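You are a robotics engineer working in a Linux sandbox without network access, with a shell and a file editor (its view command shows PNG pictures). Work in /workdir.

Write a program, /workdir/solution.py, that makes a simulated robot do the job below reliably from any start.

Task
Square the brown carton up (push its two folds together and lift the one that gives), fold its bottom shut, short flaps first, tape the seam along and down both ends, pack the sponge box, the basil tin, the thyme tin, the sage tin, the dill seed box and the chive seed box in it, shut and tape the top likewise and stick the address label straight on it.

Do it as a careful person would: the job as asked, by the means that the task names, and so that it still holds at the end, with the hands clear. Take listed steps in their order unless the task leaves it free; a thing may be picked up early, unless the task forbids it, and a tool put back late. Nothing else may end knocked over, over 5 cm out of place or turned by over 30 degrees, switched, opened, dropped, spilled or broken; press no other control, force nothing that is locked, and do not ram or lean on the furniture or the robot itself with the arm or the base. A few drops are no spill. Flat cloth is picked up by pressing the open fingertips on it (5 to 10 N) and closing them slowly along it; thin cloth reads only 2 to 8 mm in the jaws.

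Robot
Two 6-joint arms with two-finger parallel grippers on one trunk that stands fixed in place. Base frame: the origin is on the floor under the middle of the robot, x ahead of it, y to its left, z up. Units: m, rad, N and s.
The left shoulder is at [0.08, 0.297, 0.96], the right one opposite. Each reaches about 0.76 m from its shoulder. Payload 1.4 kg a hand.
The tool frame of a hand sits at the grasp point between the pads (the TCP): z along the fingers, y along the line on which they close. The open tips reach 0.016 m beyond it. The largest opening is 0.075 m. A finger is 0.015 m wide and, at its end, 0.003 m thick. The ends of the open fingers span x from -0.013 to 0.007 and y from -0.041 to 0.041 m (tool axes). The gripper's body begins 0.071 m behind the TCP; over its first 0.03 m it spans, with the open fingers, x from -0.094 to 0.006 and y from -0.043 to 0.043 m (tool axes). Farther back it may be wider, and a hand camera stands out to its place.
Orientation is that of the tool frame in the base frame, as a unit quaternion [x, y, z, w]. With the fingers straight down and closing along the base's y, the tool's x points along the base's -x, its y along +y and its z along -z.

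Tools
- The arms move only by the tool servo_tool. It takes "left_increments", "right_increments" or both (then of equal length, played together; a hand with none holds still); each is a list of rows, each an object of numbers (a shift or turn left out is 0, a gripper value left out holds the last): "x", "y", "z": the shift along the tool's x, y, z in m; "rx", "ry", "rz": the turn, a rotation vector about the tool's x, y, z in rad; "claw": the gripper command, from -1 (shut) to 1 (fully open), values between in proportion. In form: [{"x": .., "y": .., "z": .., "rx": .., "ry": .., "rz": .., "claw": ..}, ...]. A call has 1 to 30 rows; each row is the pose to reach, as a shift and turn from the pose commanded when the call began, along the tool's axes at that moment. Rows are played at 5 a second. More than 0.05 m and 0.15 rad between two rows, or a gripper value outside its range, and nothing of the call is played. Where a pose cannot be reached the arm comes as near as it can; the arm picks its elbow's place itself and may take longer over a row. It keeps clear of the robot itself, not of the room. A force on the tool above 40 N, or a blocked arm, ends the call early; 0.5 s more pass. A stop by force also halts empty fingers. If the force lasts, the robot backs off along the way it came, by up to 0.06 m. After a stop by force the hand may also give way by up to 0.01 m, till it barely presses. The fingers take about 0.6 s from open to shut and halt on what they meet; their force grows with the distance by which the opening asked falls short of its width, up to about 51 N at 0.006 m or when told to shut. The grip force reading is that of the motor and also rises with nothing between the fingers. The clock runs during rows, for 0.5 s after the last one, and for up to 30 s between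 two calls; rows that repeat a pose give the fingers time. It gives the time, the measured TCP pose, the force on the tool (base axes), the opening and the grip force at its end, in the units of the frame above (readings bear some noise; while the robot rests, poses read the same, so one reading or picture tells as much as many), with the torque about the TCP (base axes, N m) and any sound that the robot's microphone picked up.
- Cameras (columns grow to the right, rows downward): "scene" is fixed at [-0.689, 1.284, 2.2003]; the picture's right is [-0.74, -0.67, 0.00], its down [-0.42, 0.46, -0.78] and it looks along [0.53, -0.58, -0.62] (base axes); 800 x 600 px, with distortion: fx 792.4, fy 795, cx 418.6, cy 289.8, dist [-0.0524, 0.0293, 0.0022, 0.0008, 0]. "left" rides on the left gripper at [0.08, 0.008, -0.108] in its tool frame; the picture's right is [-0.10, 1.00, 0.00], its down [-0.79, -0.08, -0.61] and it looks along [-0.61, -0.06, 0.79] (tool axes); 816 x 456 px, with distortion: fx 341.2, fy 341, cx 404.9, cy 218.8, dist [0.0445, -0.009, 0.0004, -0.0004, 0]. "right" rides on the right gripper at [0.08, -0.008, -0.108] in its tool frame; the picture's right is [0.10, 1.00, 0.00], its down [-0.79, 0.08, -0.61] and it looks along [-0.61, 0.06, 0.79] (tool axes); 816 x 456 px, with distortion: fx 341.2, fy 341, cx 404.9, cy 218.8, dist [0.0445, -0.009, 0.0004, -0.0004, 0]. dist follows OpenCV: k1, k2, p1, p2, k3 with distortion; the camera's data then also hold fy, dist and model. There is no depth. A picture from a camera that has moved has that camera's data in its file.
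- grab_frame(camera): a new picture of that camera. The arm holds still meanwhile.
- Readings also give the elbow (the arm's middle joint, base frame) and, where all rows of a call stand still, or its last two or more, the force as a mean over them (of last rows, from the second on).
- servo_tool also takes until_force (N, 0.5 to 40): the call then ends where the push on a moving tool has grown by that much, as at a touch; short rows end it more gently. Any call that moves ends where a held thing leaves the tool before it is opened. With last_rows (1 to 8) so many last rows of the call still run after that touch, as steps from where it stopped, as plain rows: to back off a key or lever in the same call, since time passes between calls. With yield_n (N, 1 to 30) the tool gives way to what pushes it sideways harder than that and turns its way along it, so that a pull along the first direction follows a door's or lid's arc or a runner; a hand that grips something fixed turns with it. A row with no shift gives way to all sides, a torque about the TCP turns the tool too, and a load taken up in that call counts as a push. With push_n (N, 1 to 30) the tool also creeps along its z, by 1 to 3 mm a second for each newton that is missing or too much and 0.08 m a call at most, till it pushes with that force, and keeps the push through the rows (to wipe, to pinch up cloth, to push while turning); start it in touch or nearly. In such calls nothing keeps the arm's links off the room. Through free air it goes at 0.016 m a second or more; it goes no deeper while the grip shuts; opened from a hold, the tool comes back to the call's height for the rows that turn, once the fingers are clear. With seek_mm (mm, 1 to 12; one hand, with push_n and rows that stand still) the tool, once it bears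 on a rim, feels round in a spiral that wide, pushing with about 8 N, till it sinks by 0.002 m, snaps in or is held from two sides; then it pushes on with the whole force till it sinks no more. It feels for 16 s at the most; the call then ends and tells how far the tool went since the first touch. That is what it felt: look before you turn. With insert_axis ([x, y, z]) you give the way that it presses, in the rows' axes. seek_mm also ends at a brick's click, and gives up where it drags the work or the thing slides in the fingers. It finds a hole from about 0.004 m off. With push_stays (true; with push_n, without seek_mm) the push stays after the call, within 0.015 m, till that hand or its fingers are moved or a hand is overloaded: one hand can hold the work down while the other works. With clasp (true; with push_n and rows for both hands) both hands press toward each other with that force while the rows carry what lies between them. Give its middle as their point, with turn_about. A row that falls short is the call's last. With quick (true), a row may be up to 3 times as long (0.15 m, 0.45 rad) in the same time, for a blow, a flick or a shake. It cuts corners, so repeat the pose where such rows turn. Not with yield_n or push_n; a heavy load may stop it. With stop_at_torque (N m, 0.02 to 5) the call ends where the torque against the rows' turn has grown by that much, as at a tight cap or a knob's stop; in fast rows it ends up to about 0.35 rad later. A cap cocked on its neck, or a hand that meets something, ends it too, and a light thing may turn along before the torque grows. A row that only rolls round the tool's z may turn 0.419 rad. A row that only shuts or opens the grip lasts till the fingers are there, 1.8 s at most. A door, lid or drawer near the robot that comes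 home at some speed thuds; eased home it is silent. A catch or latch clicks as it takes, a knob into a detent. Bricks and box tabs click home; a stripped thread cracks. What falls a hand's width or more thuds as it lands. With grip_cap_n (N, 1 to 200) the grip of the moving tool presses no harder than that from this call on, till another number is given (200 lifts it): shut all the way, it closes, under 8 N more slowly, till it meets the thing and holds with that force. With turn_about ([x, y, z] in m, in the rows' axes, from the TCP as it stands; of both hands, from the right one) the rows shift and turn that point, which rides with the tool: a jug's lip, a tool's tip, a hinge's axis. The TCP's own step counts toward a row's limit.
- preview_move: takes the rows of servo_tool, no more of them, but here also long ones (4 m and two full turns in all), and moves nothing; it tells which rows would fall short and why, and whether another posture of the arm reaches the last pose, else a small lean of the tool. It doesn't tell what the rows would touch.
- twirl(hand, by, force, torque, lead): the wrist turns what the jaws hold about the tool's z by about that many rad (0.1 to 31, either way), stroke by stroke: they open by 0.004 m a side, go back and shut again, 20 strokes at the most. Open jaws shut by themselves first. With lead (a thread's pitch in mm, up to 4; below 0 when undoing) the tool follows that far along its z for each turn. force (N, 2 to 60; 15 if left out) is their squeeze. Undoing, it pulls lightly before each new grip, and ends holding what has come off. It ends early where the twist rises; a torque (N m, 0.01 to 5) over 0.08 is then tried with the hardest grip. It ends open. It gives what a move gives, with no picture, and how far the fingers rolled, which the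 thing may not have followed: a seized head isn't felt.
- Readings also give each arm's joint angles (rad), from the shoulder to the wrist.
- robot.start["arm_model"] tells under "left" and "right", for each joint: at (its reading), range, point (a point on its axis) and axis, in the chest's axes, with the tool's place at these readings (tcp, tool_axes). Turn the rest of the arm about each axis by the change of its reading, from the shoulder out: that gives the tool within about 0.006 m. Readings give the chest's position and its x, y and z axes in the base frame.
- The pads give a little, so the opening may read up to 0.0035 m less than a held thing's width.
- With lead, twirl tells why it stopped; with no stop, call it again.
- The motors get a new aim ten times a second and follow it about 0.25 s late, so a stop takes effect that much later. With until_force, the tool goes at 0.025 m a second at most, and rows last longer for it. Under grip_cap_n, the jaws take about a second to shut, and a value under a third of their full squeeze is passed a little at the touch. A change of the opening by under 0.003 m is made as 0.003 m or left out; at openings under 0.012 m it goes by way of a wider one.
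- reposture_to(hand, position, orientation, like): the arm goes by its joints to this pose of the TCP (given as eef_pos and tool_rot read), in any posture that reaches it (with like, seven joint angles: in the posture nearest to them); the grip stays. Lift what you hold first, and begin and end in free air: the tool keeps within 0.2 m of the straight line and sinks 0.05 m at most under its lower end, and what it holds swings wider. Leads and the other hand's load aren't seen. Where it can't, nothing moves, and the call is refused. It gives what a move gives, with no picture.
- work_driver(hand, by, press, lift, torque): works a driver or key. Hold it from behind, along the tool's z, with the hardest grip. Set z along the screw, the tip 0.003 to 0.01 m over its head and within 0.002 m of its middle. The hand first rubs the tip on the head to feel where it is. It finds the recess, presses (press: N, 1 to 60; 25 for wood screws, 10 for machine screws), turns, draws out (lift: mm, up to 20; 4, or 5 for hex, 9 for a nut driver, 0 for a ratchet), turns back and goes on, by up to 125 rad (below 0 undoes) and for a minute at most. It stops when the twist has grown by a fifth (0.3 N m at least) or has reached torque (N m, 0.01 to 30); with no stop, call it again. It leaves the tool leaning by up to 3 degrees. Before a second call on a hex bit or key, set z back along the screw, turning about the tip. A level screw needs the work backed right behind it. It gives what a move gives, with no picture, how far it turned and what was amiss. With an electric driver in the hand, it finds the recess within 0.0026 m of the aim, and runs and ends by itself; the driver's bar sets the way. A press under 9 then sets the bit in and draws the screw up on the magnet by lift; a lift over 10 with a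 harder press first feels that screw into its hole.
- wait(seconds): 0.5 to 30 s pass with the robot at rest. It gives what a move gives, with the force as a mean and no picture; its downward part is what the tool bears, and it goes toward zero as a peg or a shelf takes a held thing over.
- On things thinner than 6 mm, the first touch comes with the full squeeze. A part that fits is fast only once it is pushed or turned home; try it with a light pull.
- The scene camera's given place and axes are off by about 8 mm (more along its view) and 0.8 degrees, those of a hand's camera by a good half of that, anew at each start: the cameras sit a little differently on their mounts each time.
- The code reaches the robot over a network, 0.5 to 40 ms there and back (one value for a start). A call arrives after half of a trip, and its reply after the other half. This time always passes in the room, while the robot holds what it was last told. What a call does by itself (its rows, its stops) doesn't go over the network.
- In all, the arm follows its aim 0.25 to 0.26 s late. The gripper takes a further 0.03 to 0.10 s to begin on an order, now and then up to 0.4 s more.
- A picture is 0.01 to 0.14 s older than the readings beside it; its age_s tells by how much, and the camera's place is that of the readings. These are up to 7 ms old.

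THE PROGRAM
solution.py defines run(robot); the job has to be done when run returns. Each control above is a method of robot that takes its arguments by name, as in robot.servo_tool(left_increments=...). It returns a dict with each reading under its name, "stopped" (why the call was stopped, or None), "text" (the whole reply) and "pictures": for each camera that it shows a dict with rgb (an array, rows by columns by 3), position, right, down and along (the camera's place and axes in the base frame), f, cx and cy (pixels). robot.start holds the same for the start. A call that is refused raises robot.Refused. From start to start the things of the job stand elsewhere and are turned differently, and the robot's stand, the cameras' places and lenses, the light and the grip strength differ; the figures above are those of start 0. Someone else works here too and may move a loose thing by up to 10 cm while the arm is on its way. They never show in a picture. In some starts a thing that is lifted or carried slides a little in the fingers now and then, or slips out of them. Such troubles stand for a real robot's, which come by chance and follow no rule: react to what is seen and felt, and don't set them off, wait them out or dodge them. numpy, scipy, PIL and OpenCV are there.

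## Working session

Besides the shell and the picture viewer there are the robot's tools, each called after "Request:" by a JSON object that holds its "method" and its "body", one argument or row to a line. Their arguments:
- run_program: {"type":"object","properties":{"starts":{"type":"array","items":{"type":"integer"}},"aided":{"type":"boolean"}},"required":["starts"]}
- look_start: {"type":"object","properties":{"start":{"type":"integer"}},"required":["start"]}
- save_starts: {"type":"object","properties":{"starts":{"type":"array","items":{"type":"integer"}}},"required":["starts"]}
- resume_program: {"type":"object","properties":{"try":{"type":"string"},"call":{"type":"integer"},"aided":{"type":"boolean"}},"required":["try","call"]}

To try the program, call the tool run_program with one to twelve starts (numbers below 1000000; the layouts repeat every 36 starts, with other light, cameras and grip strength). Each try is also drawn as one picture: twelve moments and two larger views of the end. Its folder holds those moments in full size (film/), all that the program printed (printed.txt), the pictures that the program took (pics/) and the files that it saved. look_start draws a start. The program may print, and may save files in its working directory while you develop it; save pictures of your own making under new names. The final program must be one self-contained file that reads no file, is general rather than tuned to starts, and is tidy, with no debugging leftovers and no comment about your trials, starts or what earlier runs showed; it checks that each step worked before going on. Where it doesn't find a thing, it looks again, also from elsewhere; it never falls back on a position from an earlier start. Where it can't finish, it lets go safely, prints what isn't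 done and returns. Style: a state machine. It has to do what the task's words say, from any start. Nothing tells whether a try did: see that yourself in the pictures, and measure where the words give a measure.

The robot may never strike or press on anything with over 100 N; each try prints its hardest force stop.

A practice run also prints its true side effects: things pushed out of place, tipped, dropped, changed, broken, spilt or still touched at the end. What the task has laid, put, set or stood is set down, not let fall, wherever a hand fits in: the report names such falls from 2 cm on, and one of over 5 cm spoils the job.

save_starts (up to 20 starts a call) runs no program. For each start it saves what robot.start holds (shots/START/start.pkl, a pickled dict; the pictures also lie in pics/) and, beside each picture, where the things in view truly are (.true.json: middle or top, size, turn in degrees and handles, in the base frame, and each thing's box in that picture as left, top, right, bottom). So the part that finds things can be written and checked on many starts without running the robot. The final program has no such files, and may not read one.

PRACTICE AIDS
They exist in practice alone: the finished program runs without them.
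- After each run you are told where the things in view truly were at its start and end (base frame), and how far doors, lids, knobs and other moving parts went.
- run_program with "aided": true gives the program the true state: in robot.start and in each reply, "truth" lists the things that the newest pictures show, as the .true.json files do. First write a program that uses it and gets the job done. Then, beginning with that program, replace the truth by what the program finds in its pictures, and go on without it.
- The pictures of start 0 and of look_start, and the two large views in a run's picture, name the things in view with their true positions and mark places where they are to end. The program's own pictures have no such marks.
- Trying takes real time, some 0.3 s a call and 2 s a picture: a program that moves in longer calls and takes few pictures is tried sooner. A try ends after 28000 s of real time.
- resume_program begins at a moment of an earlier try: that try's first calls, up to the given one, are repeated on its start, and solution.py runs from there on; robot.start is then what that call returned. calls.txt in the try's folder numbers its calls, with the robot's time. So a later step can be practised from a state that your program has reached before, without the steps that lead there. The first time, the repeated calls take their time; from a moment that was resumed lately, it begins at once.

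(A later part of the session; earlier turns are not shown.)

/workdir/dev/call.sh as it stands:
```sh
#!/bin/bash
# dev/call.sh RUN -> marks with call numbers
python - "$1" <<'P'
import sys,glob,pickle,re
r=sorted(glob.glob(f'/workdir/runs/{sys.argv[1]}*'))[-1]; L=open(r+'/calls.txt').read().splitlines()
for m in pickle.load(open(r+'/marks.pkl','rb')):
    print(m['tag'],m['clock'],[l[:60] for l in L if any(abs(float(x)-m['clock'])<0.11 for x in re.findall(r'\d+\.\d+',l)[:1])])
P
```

Request:
{"method": "resume_program", "body": {
  "try": "077_start12",
  "call": 295,
  "aided": true
}}

```text
start 12: the program ran to its end; ended at 839 s after 20 calls; force stops 1, the hardest at 40 N; side effects: pa label is still touched; picture: runs/078_start12/film.png
truly, at the start (base frame, m): brown carton middle [0.445, 0.09, 0.742], turned -70.0 degrees; sponge box middle [0.6, 0.418, 0.77], turned -86.0 degrees; brown carton inside top [0.404, 0.074, 0.818], turned -70.0 degrees; basil tin middle [0.432, 0.317, 0.765], turned -96.0 degrees; thyme tin middle [0.52, 0.319, 0.765], turned -88.0 degrees; sage tin middle [0.608, 0.321, 0.765], turned -81.0 degrees; dill seed box middle [0.428, 0.414, 0.761], turned -91.0 degrees; chive seed box middle [0.51, 0.416, 0.761], turned -89.0 degrees; address label middle [0.416, -0.467, 0.824], turned -103.0 degrees; brown carton front bottom flap middle [0.362, 0.059, 0.742], turned to 0.0 degrees (shut 90.0, open 0.0); brown carton left bottom flap middle [0.354, 0.093, 0.748], turned to 0.0 degrees (shut 90.0, open 0.0); brown carton back bottom flap middle [0.414, -0.082, 0.751], turned to 0.0 degrees (shut 90.0, open 0.0); brown carton left wall middle [0.433, 0.123, 0.748], turned to 2.0 degrees (shut 90.0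, open 0.0); goods board middle [0.519, 0.369, 0.744], turned -88.0 degrees; brown carton back wall middle [0.498, -0.051, 0.751], turned to 178.0 degrees (shut 90.0, open 0.0); brown carton left top flap middle [0.513, 0.152, 0.748], turned to 0.0 degrees (shut 90.0, open 0.0)
truly, at the end (base frame, m): brown carton middle [0.505, 0.025, 0.792], turned -89.0 degrees; address label middle [0.392, -0.041, 0.87], turned 4.0 degrees; brown carton right top flap middle [0.429, -0.053, 0.839], turned to 90.6 degrees (shut 90.0, open 0.0); brown carton back top flap middle [0.39, 0.017, 0.843], turned to 90.1 degrees (shut 90.0, open 0.0); brown carton right wall middle [0.431, -0.091, 0.792], turned to 87.8 degrees (shut 90.0, open 0.0); brown carton left top flap middle [0.428, 0.094, 0.839], turned to 89.9 degrees (shut 90.0, open 0.0); brown carton front top flap middle [0.467, 0.024, 0.843], turned to 90.3 degrees (shut 90.0, open 0.0); brown carton back wall middle [0.352, 0.016, 0.792], turned to 92.2 degrees (shut 90.0, open 0.0); brown carton right bottom flap middle [0.429, -0.053, 0.745], turned to 89.7 degrees (shut 90.0, open 0.0); brown carton left wall middle [0.426, 0.132, 0.792], turned to 87.8 degrees (shut 90.0, open 0.0); green tape gun middle [0.453, -0.333, 0.778], turned -12.0 degrees; tape board middle [0.437, -0.402, 0.744], turned -103.0 degrees; carton leaflet middle [0.733, 0.021, 0.873], turned -83.0 degrees; goods board middle [0.519, 0.369, 0.744], turned -88.0 degrees; label feeder middle [0.443, -0.473, 0.786], turned -103.0 degrees
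truly, parts that move: brown carton front bottom flap turns from 90 (shut) to 0 (open) degrees: 0 at the start, 0 to 0 on the way, 0 at the end; brown carton left bottom flap turns from 90 (shut) to 0 (open) degrees: 0 at the start, 0 to 0 on the way, 0 at the end; brown carton back bottom flap turns from 90 (shut) to 0 (open) degrees: 0 at the start, 0 to 0 on the way, 0 at the end; brown carton left wall turns from 90 (shut) to 0 (open) degrees: 2 at the start, 2 to 87.8 on the way, 87.8 at the end; brown carton back wall turns from 90 (shut) to 0 (open) degrees: 178 at the start, 92.2 to 178 on the way, 92.2 at the end; brown carton left top flap turns from 90 (shut) to 0 (open) degrees: 0 at the start, 0 to 90 on the way, 89.9 at the end; brown carton back top flap turns from 90 (shut) to 0 (open) degrees: 90.1 at the start, 90.1 to 90.1 on the way, 90.1 at the end; brown carton front top flap turns from 90 (shut) to 0 (open) degrees: 90.3 at the start, 90.3 to 90.3 on the way, 90.3 at the end
 resumed 077 over
above [[0.387, 0.019, 0.896], 3.0, 105, [0.845, 0.947]] F [-2.2 -1.7 -0.4] tip [0.3891 0.0093 0.936 ]
50 [[0.39, 0.018, 0.891], 4.0, 134, [0.845, 0.938]] F [-0.6 -1.   3.2] tip [0.3908 0.0109 0.9264]
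40 [[0.388, 0.006, 0.882], 4.0, 153, [0.845, 0.919]] F [-0.5  0.7  2.1] tip [ 0.39   -0.0023  0.908 ]
25 [[0.39, 0.001, 0.871], 4.0, 131, [0.845, 0.896]] F [-0.3  0.6  1.8] tip [ 0.3912 -0.0154  0.8865]
12 [[0.39, -0.012, 0.86], 4.0, 164, [0.845, 0.876]] F [0.4 0.1 3.5] tip [ 0.3901 -0.0213  0.8668]
4 [[0.39, -0.012, 0.856], 5.0, 173, [0.845, 0.868]] F [-0.1 -0.2  5.4] tip [ 0.3897 -0.0215  0.8594]
MARK laid 833.9
open [[0.39, -0.011, 0.853], 3.0, 156, [0.845, 0.862]] F [-2.4 -1.1  2.8] tip [ 0.3886 -0.023   0.8561]
out [[0.391, -0.02, 0.864], 4.0, 98, [0.845, 0.883]] F [ 3.1  1.2 -2.3] tip [ 0.3919 -0.0485  0.8524]
away [[0.392, -0.041, 0.87], 4.0, 41, [0.845, 0.895]] F [ 2.5  0.5 -3.3] tip [ 0.3931 -0.0739  0.8814]
MARK away 838.9
```

```bash
cd /workdir; python dev/sm.py 078 2 3 4 5 6 7 8 9 10 -c 3 -s 0.6; dev/call.sh 078
```

```text
laid 833.9 ['308 833.9 s servo_tool', '309 833.9 s grab_frame']
away 838.9 ['314 838.9 s servo_tool', '315 838.9 s grab_frame']
```

View /tmp/m.png

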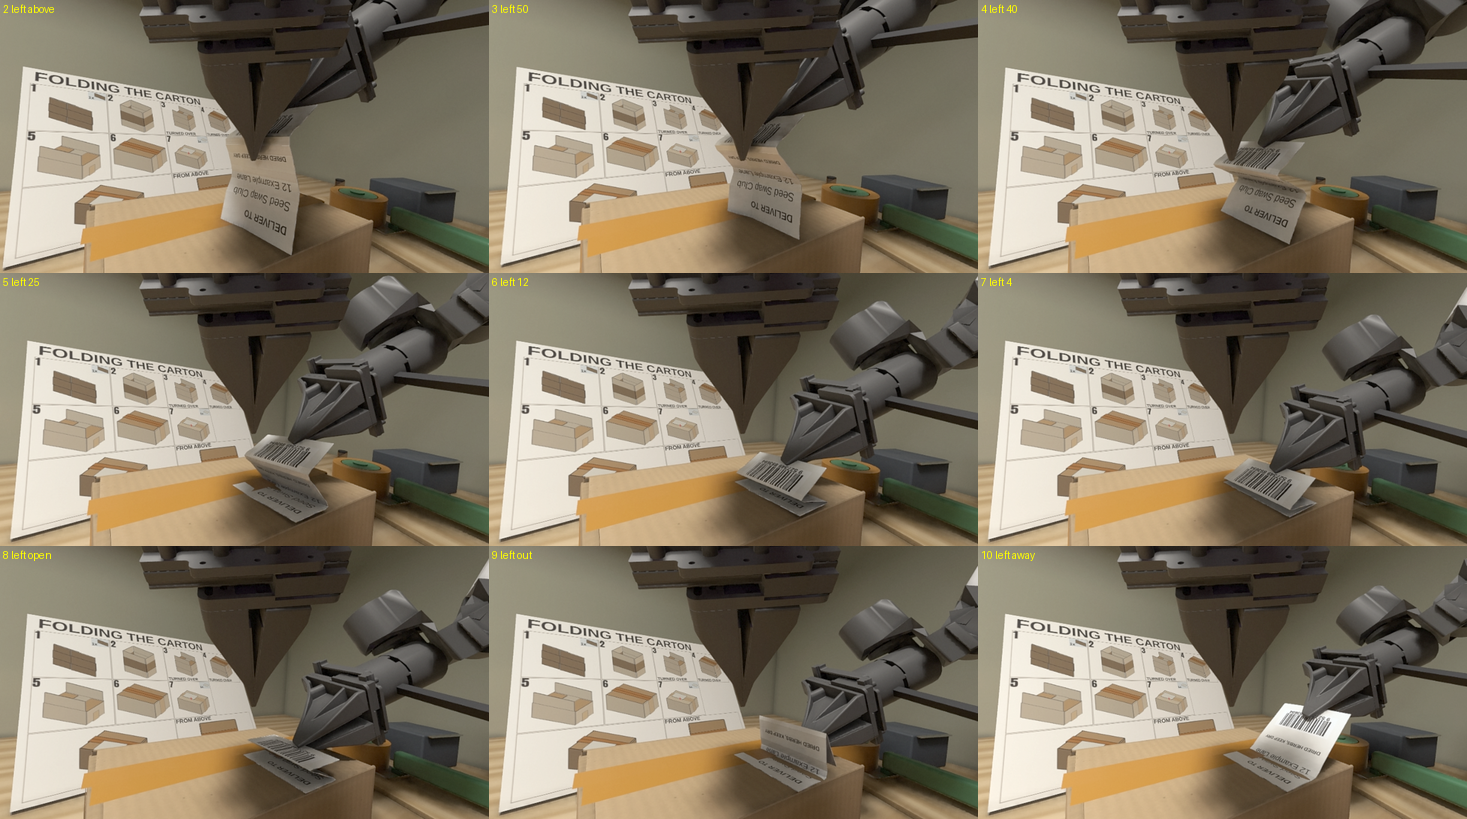

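```bash
cd /workdir && ls && ls src dev2 && wc -l src/*.py dev2/*.py
```

```text
dev
dev2
old
pics
runs
shots
solution.py
src
start0
dev2:
lab.py
last.sh
lg.sh
mk.sh
over.py
start
x1.py
x2.py
x3.py
x4.py
x5.py
x6.py

src:
a_geometry.py
b_arms.py
c_rig.py
d_sight.py
e_things.py
g_touches.py
h_job.py
  127 src/a_geometry.py
  141 src/b_arms.py
  217 src/c_rig.py
  143 src/d_sight.py
  142 src/e_things.py
  160 src/g_touches.py
  429 src/h_job.py
    5 dev2/lab.py
  131 dev2/over.py
    6 dev2/x1.py
    2 dev2/x2.py
    6 dev2/x3.py
   15 dev2/x4.py
    7 dev2/x5.py
   15 dev2/x6.py
 1546 total
```

```bash
cd /workdir && cat src/a_geometry.py src/b_arms.py src/c_rig.py
```

```text
"""Square up a carton, tape its bottom, pack it, tape its top and label it."""
import contextlib
import functools
import itertools
import re
from collections import Counter
from dataclasses import dataclass, field, replace
from enum import Enum

import cv2
import numpy as np
from scipy.linalg import block_diag
from scipy.optimize import least_squares
from scipy.spatial import ConvexHull
from scipy.spatial.distance import cdist
from scipy.spatial.transform import Rotation

# ------------------------------------------------------------------ geometry

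rad, deg, norm = np.radians, np.degrees, np.linalg.norm
X, Y, Z = np.eye(3)


def vec(*values):
    return np.array(values, float)


def unit(v):
    return np.asarray(v, float) / norm(v)


def wrap(angle, period=2 * np.pi):
    return (angle + period / 2) % period - period / 2


def rot(v):
    return Rotation.from_rotvec(v).as_matrix()


def rotvec(R):
    return Rotation.from_matrix(R).as_rotvec()


def Rx(a):
    c, s = np.cos(a), np.sin(a)
    return np.array([[1.0, 0, 0], [0, c, -s], [0, s, c]])


def Ry(a):
    c, s = np.cos(a), np.sin(a)
    return np.array([[c, 0, s], [0, 1.0, 0], [-s, 0, c]])


def Rz(a):
    c, s = np.cos(a), np.sin(a)
    return np.array([[c, -s, 0], [s, c, 0], [0, 0, 1.0]])


def axes(z, x):
    """The orientation with this z axis whose x axis is nearest to x."""
    z = unit(z)
    x = unit(np.asarray(x, float) - z * np.dot(z, x))
    return np.column_stack([x, np.cross(z, x), z])


def pose(p=(0, 0, 0), R=np.eye(3)):
    T = np.eye(4)
    T[:3, :3], T[:3, 3] = R, p
    return T


def nudge(x):
    """The pose given by a shift and a rotation vector."""
    return pose(x[:3], rot(x[3:6]))


def inv(T):
    return pose(-T[:3, :3].T @ T[:3, 3], T[:3, :3].T)


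def apply(T, points):
    return np.asarray(points, float) @ T[:3, :3].T + T[:3, 3]


def shifted(T, d):
    return pose(T[:3, 3] + d, T[:3, :3])


def raised(T, height):
    return shifted(T, Z * height)


def yaw_of(T):
    return np.arctan2(T[1, 0], T[0, 0])


def apart(A, B):
    """Distance and angle between two poses."""
    cosine = (np.trace(A[:3, :3].T @ B[:3, :3]) - 1) / 2
    return norm(A[:3, 3] - B[:3, 3]), np.arccos(np.clip(cosine, -1, 1))


def blend(A, B, t):
    turn = rotvec(A[:3, :3].T @ B[:3, :3])
    return pose(A[:3, 3] + (B[:3, 3] - A[:3, 3]) * t, A[:3, :3] @ rot(turn * t))


def grid(*ranges):
    return np.array(list(itertools.product(*ranges)), float)


def balls(points, radius=0.0):
    """Spheres as rows of x, y, z, radius."""
    points = np.atleast_2d(points)
    return np.c_[points, np.full(len(points), radius)]


def carried(T, spheres):
    return np.c_[apply(T, spheres[:, :3]), spheres[:, 3]]


def box_distance(points, T, half):
    """Signed distance of points from the box with pose T."""
    d = np.abs((points - T[:3, 3]) @ T[:3, :3]) - half
    return norm(np.maximum(d, 0), axis=1) + np.minimum(d.max(1), 0)


# ------------------------------------------------------------------ the arms

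LEFT, RIGHT = HANDS = ('left', 'right')
SIDE = {LEFT: 1.0, RIGHT: -1.0}
OTHER = {LEFT: RIGHT, RIGHT: LEFT}
DOWN = np.diag([-1.0, 1.0, -1.0])
LIMITS = np.array([[-2.58, 3.02], [-1.536, 2.06], [0.035, 3.054], [-1.536, 1.536], [0.035, 3.107], [-2.06, 2.06]])
UPPER_ARM, FOREARM, WRIST_LINK = 0.264, vec(-0.06, 0, 0.245), 0.074
WRIST_TO_TCP = vec(0.044, 0, 0.1663)
FINGERTIP = vec(0, 0, 0.016)
JAW = 0.075
STIFFNESS = vec(350, 350, 300, 11, 10.5, 11)
RESTING = vec(0, 0.2, 1.7, 1.24, 1.57, 0)
LEVERS = vec(0.45, 0.45, 0.35, 0.25, 0.2, 0.15)


def shoulder(hand):
    return vec(0.06, 0.3 * SIDE[hand], 0.96)


def chain(hand, q):
    """The joints' places, the wrist link's orientation and the tool pose."""
    mirror = -SIDE[hand]
    A = Rz(mirror * q[0])
    top = shoulder(hand) + 0.02 * A[:, 0]
    elbow = top + A @ Ry(q[1])[:, 2] * UPPER_ARM
    knuckle = elbow + A @ Ry(q[1] + q[2]) @ FOREARM
    link = A @ Ry(q[1] + q[2] + q[3])
    wrist = knuckle + link[:, 2] * WRIST_LINK
    R = link @ Rx(mirror * (q[4] - np.pi / 2)) @ Rz(mirror * q[5])
    return (top, elbow, knuckle, wrist), link, pose(wrist + R @ WRIST_TO_TCP, R)


def forward(hand, q):
    return chain(hand, q)[2]


def solve(hand, T):
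    """Joint angles for a tool pose, and how far each, and the arm's stretch, keeps from its limit."""
    mirror, R = -SIDE[hand], T[:3, :3]
    wrist = T[:3, 3] - R @ WRIST_TO_TCP - shoulder(hand)
    azimuth = np.arctan2(wrist[1], wrist[0])
    M = Rz(-azimuth) @ R
    pitch = wrap(np.arctan2(M[0, 2], M[2, 2]) - 2.1) + 2.1
    out = np.hypot(*wrist[:2]) - 0.02 - WRIST_LINK * np.sin(pitch)
    up = wrist[2] - WRIST_LINK * np.cos(pitch)
    a, b, d = UPPER_ARM, norm(FOREARM), np.hypot(out, up)
    bend = np.arccos(np.clip((d * d - a * a - b * b) / (2 * a * b), -1, 1))
    lift = np.arctan2(out, up) - np.arctan2(b * np.sin(bend), a + b * np.cos(bend))
    elbow = bend + np.arctan2(-FOREARM[0], FOREARM[2])
    swing = np.arcsin(np.clip(-M[1, 2], -1, 1))
    q = vec(mirror * azimuth, lift, elbow, pitch - lift - elbow, mirror * swing + np.pi / 2,
            mirror * np.arctan2(M[1, 0], M[1, 1]))
    return q, np.r_[np.minimum(q - LIMITS[:, 0], LIMITS[:, 1] - q), (a + b - 0.002 - d) * 10]


def inverse(hand, T):
    q, margins = solve(hand, T)
    return q, margins.min()


def joint_axes(hand, q):
    (top, elbow, knuckle, wrist), link, T = chain(hand, q)
    mirror, across = -SIDE[hand], link[:, 1]
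    origins = np.array([shoulder(hand), top, elbow, knuckle, wrist, wrist])
    return origins, np.array([mirror * Z, across, across, across, mirror * link[:, 0], mirror * T[:3, 2]]), T


def torques(hand, q, point, force):
    origins, directions, _ = joint_axes(hand, q)
    return np.cross(directions, point - origins) @ force


RESTING_LEVERS = {hand: torques(hand, RESTING, forward(hand, RESTING)[:3, 3], np.eye(3)).T for hand in HANDS}


def droop(hand, q):
    """What the arm's own weight bends each joint beyond its reading."""
    origins, directions, T = joint_axes(hand, q)
    centres = np.r_[(origins[1:4] + origins[2:5]) / 2, [origins[4], origins[4] + T[:3, :3] @ vec(0.005, 0, 0.07)]]
    weights = 9.81 * vec(1.4, 1.0, 0.45, 0.4, 0.75) * (np.arange(1, 6) >= np.arange(6)[:, None])
    moments = weights @ centres - weights.sum(1)[:, None] * origins
    torque = (np.cross(Z, moments) * directions).sum(1)
    return rad(vec(0, 0.03, 0.03, 0.3, 0.3, 0) * torque + vec(0, 0.05, 0.1, 0.15, 0.15, 0.15) * np.tanh(torque / 0.05))


def actual(hand, q, errors):
    """The tool's pose at readings q, given the joints' errors and the tool's shift in the resting posture."""
    return shifted(forward(hand, q + errors[:6] + droop(hand, q)), errors[6:9] - RESTING_LEVERS[hand] @ errors[:6])


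def pressing(hand, T, force, point=FINGERTIP):
    """The pose to command so that the soft arm stands at T while a point of the tool exerts a force."""
    q = inverse(hand, T)[0]
    bent = q + torques(hand, q, apply(T, point), np.asarray(force, float)) / STIFFNESS
    return forward(hand, bent) @ inv(forward(hand, q)) @ T


def reachable(hand, T):
    """T itself, or the pose nearest to it that the arm can take."""
    q, margin = inverse(hand, T)
    if margin > 0.008:
        return T

    def miss(q):
        P = forward(hand, q)
        return np.r_[P[:3, 3] - T[:3, 3], 0.015 * rotvec(P[:3, :3] @ T[:3, :3].T)]

    low, high = LIMITS[:, 0] + 0.008, LIMITS[:, 1] - 0.008
    low[2] = 0.45
    return forward(hand, least_squares(miss, np.clip(q, low + 1e-4, high - 1e-4), bounds=(low, high), max_nfev=25).x)


@functools.lru_cache(maxsize=None)
def hand_shape(width):
    steps = np.linspace(0, 1, 7)[:, None]
    edges = [vec(x0, side * (width / 2 + y0), 0.016) * (1 - steps) + vec(x1, side * (width / 2 + y1), -0.056) * steps
             for side in (-1, 1) for x0, x1 in ((0.007, 0.007), (-0.004, -0.045), (-0.014, -0.096))
             for y0, y1 in ((0, 0), (0.003, 0.028))]
    slide = 0.045 + 0.28 * width
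    plate = grid(np.linspace(-0.094, 0.006, 5), np.linspace(-slide, slide, 5), (-0.06, -0.086))
    camera = apply(pose((0.087, 0, -0.117), Ry(-0.656)), grid((-0.012, 0.012), (-0.02, 0, 0.02), (-0.003, 0.003)))
    return np.r_[balls(np.concatenate(edges)), balls(plate), balls(grid([-0.044], [0], (-0.11, -0.14, -0.17)), 0.032),
                 balls(grid((0, 0.025, 0.05), [0], [-0.123]), 0.012), balls(camera, 0.012)]


def arm_shape(hand, q):
    """Spheres around the links, without the hand."""
    (top, elbow, knuckle, wrist), link, T = chain(hand, q)
    steps = np.linspace(0, 1, 7)[:, None]
    return T, np.r_[balls(top + (elbow - top) * steps[2:], 0.05), balls(elbow + (knuckle - elbow) * steps[1:], 0.045),
                    balls(wrist - link[:, 0] * vec(0, 0.04, 0.07)[:, None], 0.036),
                    balls((knuckle + wrist) / 2 - link[:, 0] * 0.06, 0.036)]


def camera_mount(hand, errors=np.zeros(15)):
    side = SIDE[hand]
    R = axes((-0.609, -0.059 * side, 0.791), (-0.097 * side, 0.9953, 0))
    return pose((0.08, 0.008 * side, -0.1077), R) @ nudge(errors[9:])


# ------------------------------------------------------------------ moving

TABLE = 0.74
ROW_TIME = 0.2
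NO_FORCE, NO_LOAD = np.zeros(3), np.zeros((0, 4))


class Trouble(Exception):
    """A step did not work."""


class Slipped(Trouble):
    """A held thing left the fingers."""


class Rig:
    """Both arms, in calibrated poses, and what they must keep clear of."""

    def __init__(self, robot):
        self.robot = robot
        self.reply = robot.start
        self.errors = {hand: np.zeros(15) for hand in HANDS}
        self.aim = {hand: self.at(hand) for hand in HANDS}
        self.loads = dict.fromkeys(HANDS, NO_LOAD)
        self.obstacles = {'table': (pose((0.7, 0, TABLE - 0.3)), vec(0.5, 1.2, 0.3)),
                          'stand': (pose((0, 0, 0.868)), vec(0.14, 0.48, 0.028)),
                          'column': (pose((0, 0, 0.5)), vec(0.1, 0.1, 0.35)),
                          'mast': (pose((-0.04, 0, 1.3)), vec(0.03, 0.03, 0.4))}
        self.random = np.random.default_rng(0)

    def calibrate(self, errors):
        told = {hand: self.told(hand, self.aim[hand]) for hand in HANDS}
        self.errors = dict(zip(HANDS, errors))
        self.aim = {hand: self.true(hand, told[hand]) for hand in HANDS}

    def true(self, hand, T):
        """Where the tool is when the motors read T."""
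        q = inverse(hand, T)[0]
        return actual(hand, q, self.errors[hand]) @ inv(forward(hand, q)) @ T

    def told(self, hand, T):
        """What the motors read when the tool is at T."""
        guess = T
        for _ in range(3):
            guess = guess @ inv(self.true(hand, guess)) @ T
        return guess

    def reading(self, hand):
        return pose(self.reply[hand + '_eef_pos'], Rotation.from_quat(self.reply[hand + '_tool_rot']).as_matrix())

    def at(self, hand):
        return self.true(hand, self.reading(hand))

    def width(self, hand):
        return self.reply[hand + '_gripper_width']

    def force(self, hand):
        return np.array(self.reply[hand + '_contact_force'])

    def margin(self, hand, T):
        """How far the joints keep from their limits with the tool at T."""
        return inverse(hand, self.told(hand, T))[1]

    def play(self, rows, opening=None, **options):
        """Play rows of {hand: pose}; opening is {hand: metres between the jaws}, with 0 for shut."""
        for first in range(0, len(rows), 30):
            part = rows[first:first + 30]
            sent = {hand: [reachable(hand, self.told(hand, row[hand])) for row in part] for hand in part[0]}
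            increments = {}
            for hand, poses in sent.items():
                back = inv(self.told(hand, self.aim[hand]))
                steps = [np.r_[D[:3, 3], rotvec(D[:3, :3])].tolist() for D in (back @ T for T in poses)]
                claw = {'claw': min(2 * float(opening[hand]) / JAW - 1, 1)} if hand in (opening or ()) else {}
                increments[hand + '_increments'] = [dict(zip(('x', 'y', 'z', 'rx', 'ry', 'rz'), s), **claw) for s in steps]
            try:
                self.reply = self.robot.servo_tool(**increments, **options)
            except self.robot.Refused as refusal:
                raise Trouble(f'a move was refused: {refusal}')
            stopped, short = self.reply['stopped'], re.search(r'out of reach.*?row (\d+)', self.reply['text'])
            for hand, poses in sent.items():
                self.aim[hand] = self.at(hand) if stopped else self.true(hand, poses[int(short.group(1)) - 1 if short else -1])
            if stopped or short:
                raise (Slipped if 'left the tool' in (stopped or '') else Trouble)(stopped or 'a pose was out of reach')

    def move(self, *stops, speed=0.1, turn=0.5, dwell=0, **options):
        """Move the hands together in straight lines through stops of {hand: pose}."""
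        rows, last = [], {hand: self.aim[hand] for stop in stops for hand in stop}
        for stop in stops:
            goal = {**last, **stop}
            seconds = max(max(vec(*apart(last[hand], goal[hand])) / (speed, turn)) for hand in goal)
            count = max(1, int(np.ceil(seconds / ROW_TIME - 0.01)))
            rows += [{hand: blend(last[hand], goal[hand], k / count) for hand in goal} for k in range(1, count + 1)]
            last = goal
        self.play(rows + [last] * dwell, **options)

    def follow(self, hand, *poses, **options):
        self.move(*({hand: T} for T in poses), **options)

    def grip(self, hand, opening, force=200):
        self.play([{hand: self.aim[hand]}] * 5, {hand: opening}, grip_cap_n=force)

    def wait(self, seconds):
        self.reply = self.robot.wait(seconds=seconds)

    def shape(self, hand, q, width=None):
        T, links = arm_shape(hand, q)
        tool = np.r_[hand_shape(round(self.width(hand) if width is None else width, 3)), self.loads[hand]]
        return np.r_[links, carried(T, tool)]

    def gaps(self, spheres, boxes):
        return np.min([box_distance(spheres[:, :3], *box) for box in boxes], axis=0) - spheres[:, 3]

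    def around(self, ignore=()):
        return [box for name, box in self.obstacles.items() if not name.startswith(ignore)]

    def clearance(self, hand, q, width=None, ignore=(), other=None):
        """The least distance of an arm from the obstacles and from the other arm's spheres."""
        spheres = self.shape(hand, q, width)
        gap = self.gaps(spheres, self.around(ignore)).min()
        if other is None:
            return gap
        return min(gap, (cdist(spheres[:, :3], other[:, :3]) - spheres[:, 3:] - other[:, 3]).min() - 0.01)

    def eased(self, hand, T, point, boxes, width=0.0, room=0.01, hold=1.0):
        """The pose near T that is within reach and leaves room to the boxes; a point of the tool is held in place."""
        def moved(x):
            return T @ pose(point) @ nudge(x) @ pose(-point)

        def faults(x):
            q, margins = solve(hand, moved(x))
            tight = np.maximum(room - self.gaps(self.shape(hand, q, width), boxes), 0)
            return np.r_[hold * x[:3], 0.025 * x[3:], tight, 0.3 * np.maximum(0.08 - margins, 0)]

        if not faults(np.zeros(6)).any():
            return T
        return moved(least_squares(faults, np.zeros(6), x_scale=[0.1] * 3 + [1] * 3, max_nfev=20, ftol=1e-3).x)

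    def poised(self, hand, T, force=NO_FORCE, point=FINGERTIP, width=0.0):
        """The command that has a point of the tool, placed as at T, exert a force on the carton."""
        T = self.eased(hand, T, point, self.around(('carton', 'table')), width, room=0.008, hold=5)
        return pressing(hand, T, force, point)

    def standing(self, hand):
        return self.shape(hand, inverse(hand, self.at(hand))[0])

    def plan(self, hand, start, goal, width):
        """Joint waypoints from start to goal that keep clear of everything, or None."""
        other = self.standing(OTHER[hand])
        ends = [(q, self.clearance(hand, q, width, other=other)) for q in (start, goal)]

        def length(a, b):
            return norm((a - b) * LEVERS, axis=-1)

        def free(a, b):
            for q in np.linspace(a, b, int(length(a, b) / 0.015) + 2)[1:]:
                need = min(0.035, *(gap + 0.15 * length(q, end) for end, gap in ends)) - 0.004
                if self.clearance(hand, q, width, other=other) < need:
                    return False
            return True

        if free(start, goal):
            return [start, goal]
        trees = [[start]], [[goal]]
        low = np.maximum(np.minimum(start, goal) - 0.9, LIMITS[:, 0] + 0.09)
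        high = np.minimum(np.maximum(start, goal) + 0.9, LIMITS[:, 1] - 0.09)
        for attempt in range(1500):
            grown, far = trees[attempt % 2], trees[1 - attempt % 2]
            sample = self.random.uniform(low, high)
            branch = min(grown, key=lambda path: length(path[-1], sample))
            q = branch[-1] + (sample - branch[-1]) * min(1, 0.12 / length(branch[-1], sample))
            if not free(branch[-1], q):
                continue
            grown.append(branch + [q])
            near = min(far, key=lambda path: length(path[-1], q))
            if free(q, near[-1]):
                path = (grown[-1] + near[::-1])[::-1 if attempt % 2 else 1]
                short = [start]
                while len(path) > 1:
                    skip = next(k for k in range(len(path) - 1, 0, -1) if k == 1 or free(path[0], path[k]))
                    path = path[skip:]
                    short.append(path[0])
                return short
        return None

    def travel(self, hand, T, opening=None, speed=0.22):
        """Take a hand through free air to T, setting its jaws on the way."""
        T = self.true(hand, reachable(hand, self.told(hand, T)))
        width = max(self.width(hand), opening or 0)
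        path = self.plan(hand, inverse(hand, self.aim[hand])[0], inverse(hand, T)[0], width)
        if path is None:
            raise Trouble(f'no free way for the {hand} hand')
        rows = []
        for a, b in zip(path, path[1:]):
            fine = [forward(hand, q) for q in np.linspace(a, b, 21)]
            seconds = 20 * max(max(vec(*apart(A, B)) / (speed, 3 * speed)) for A, B in zip(fine, fine[1:]))
            pace = np.ones(int(seconds / ROW_TIME) + 3)
            pace[[1, -2]], pace[[0, -1]] = 0.7, 0.35
            rows += [{hand: forward(hand, a + (b - a) * t)} for t in np.cumsum(pace) / pace.sum()]
        self.play(rows, None if opening is None else {hand: opening})

    def back_off(self, hand, room=0.03):
        """Draw a hand straight away from whatever it is near."""
        for _ in range(3):
            T, other = self.at(hand), self.standing(OTHER[hand])

            def clear(T):
                q, margin = inverse(hand, T)
                return self.clearance(hand, q, other=other) + min(margin, 0)

            if clear(T) > room:
                return
            ways = [Z, -T[:3, 2]] + [unit(Rz(a) @ vec(1, 0, up)) for a in rad(range(0, 360, 45)) for up in (0.2, 1.2)]
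            way = max(ways, key=lambda way: sum(clear(shifted(T, way * step)) for step in (0.01, 0.02, 0.04)))
            with contextlib.suppress(Trouble):
                self.follow(hand, shifted(T, way * 0.04), speed=0.06)
```

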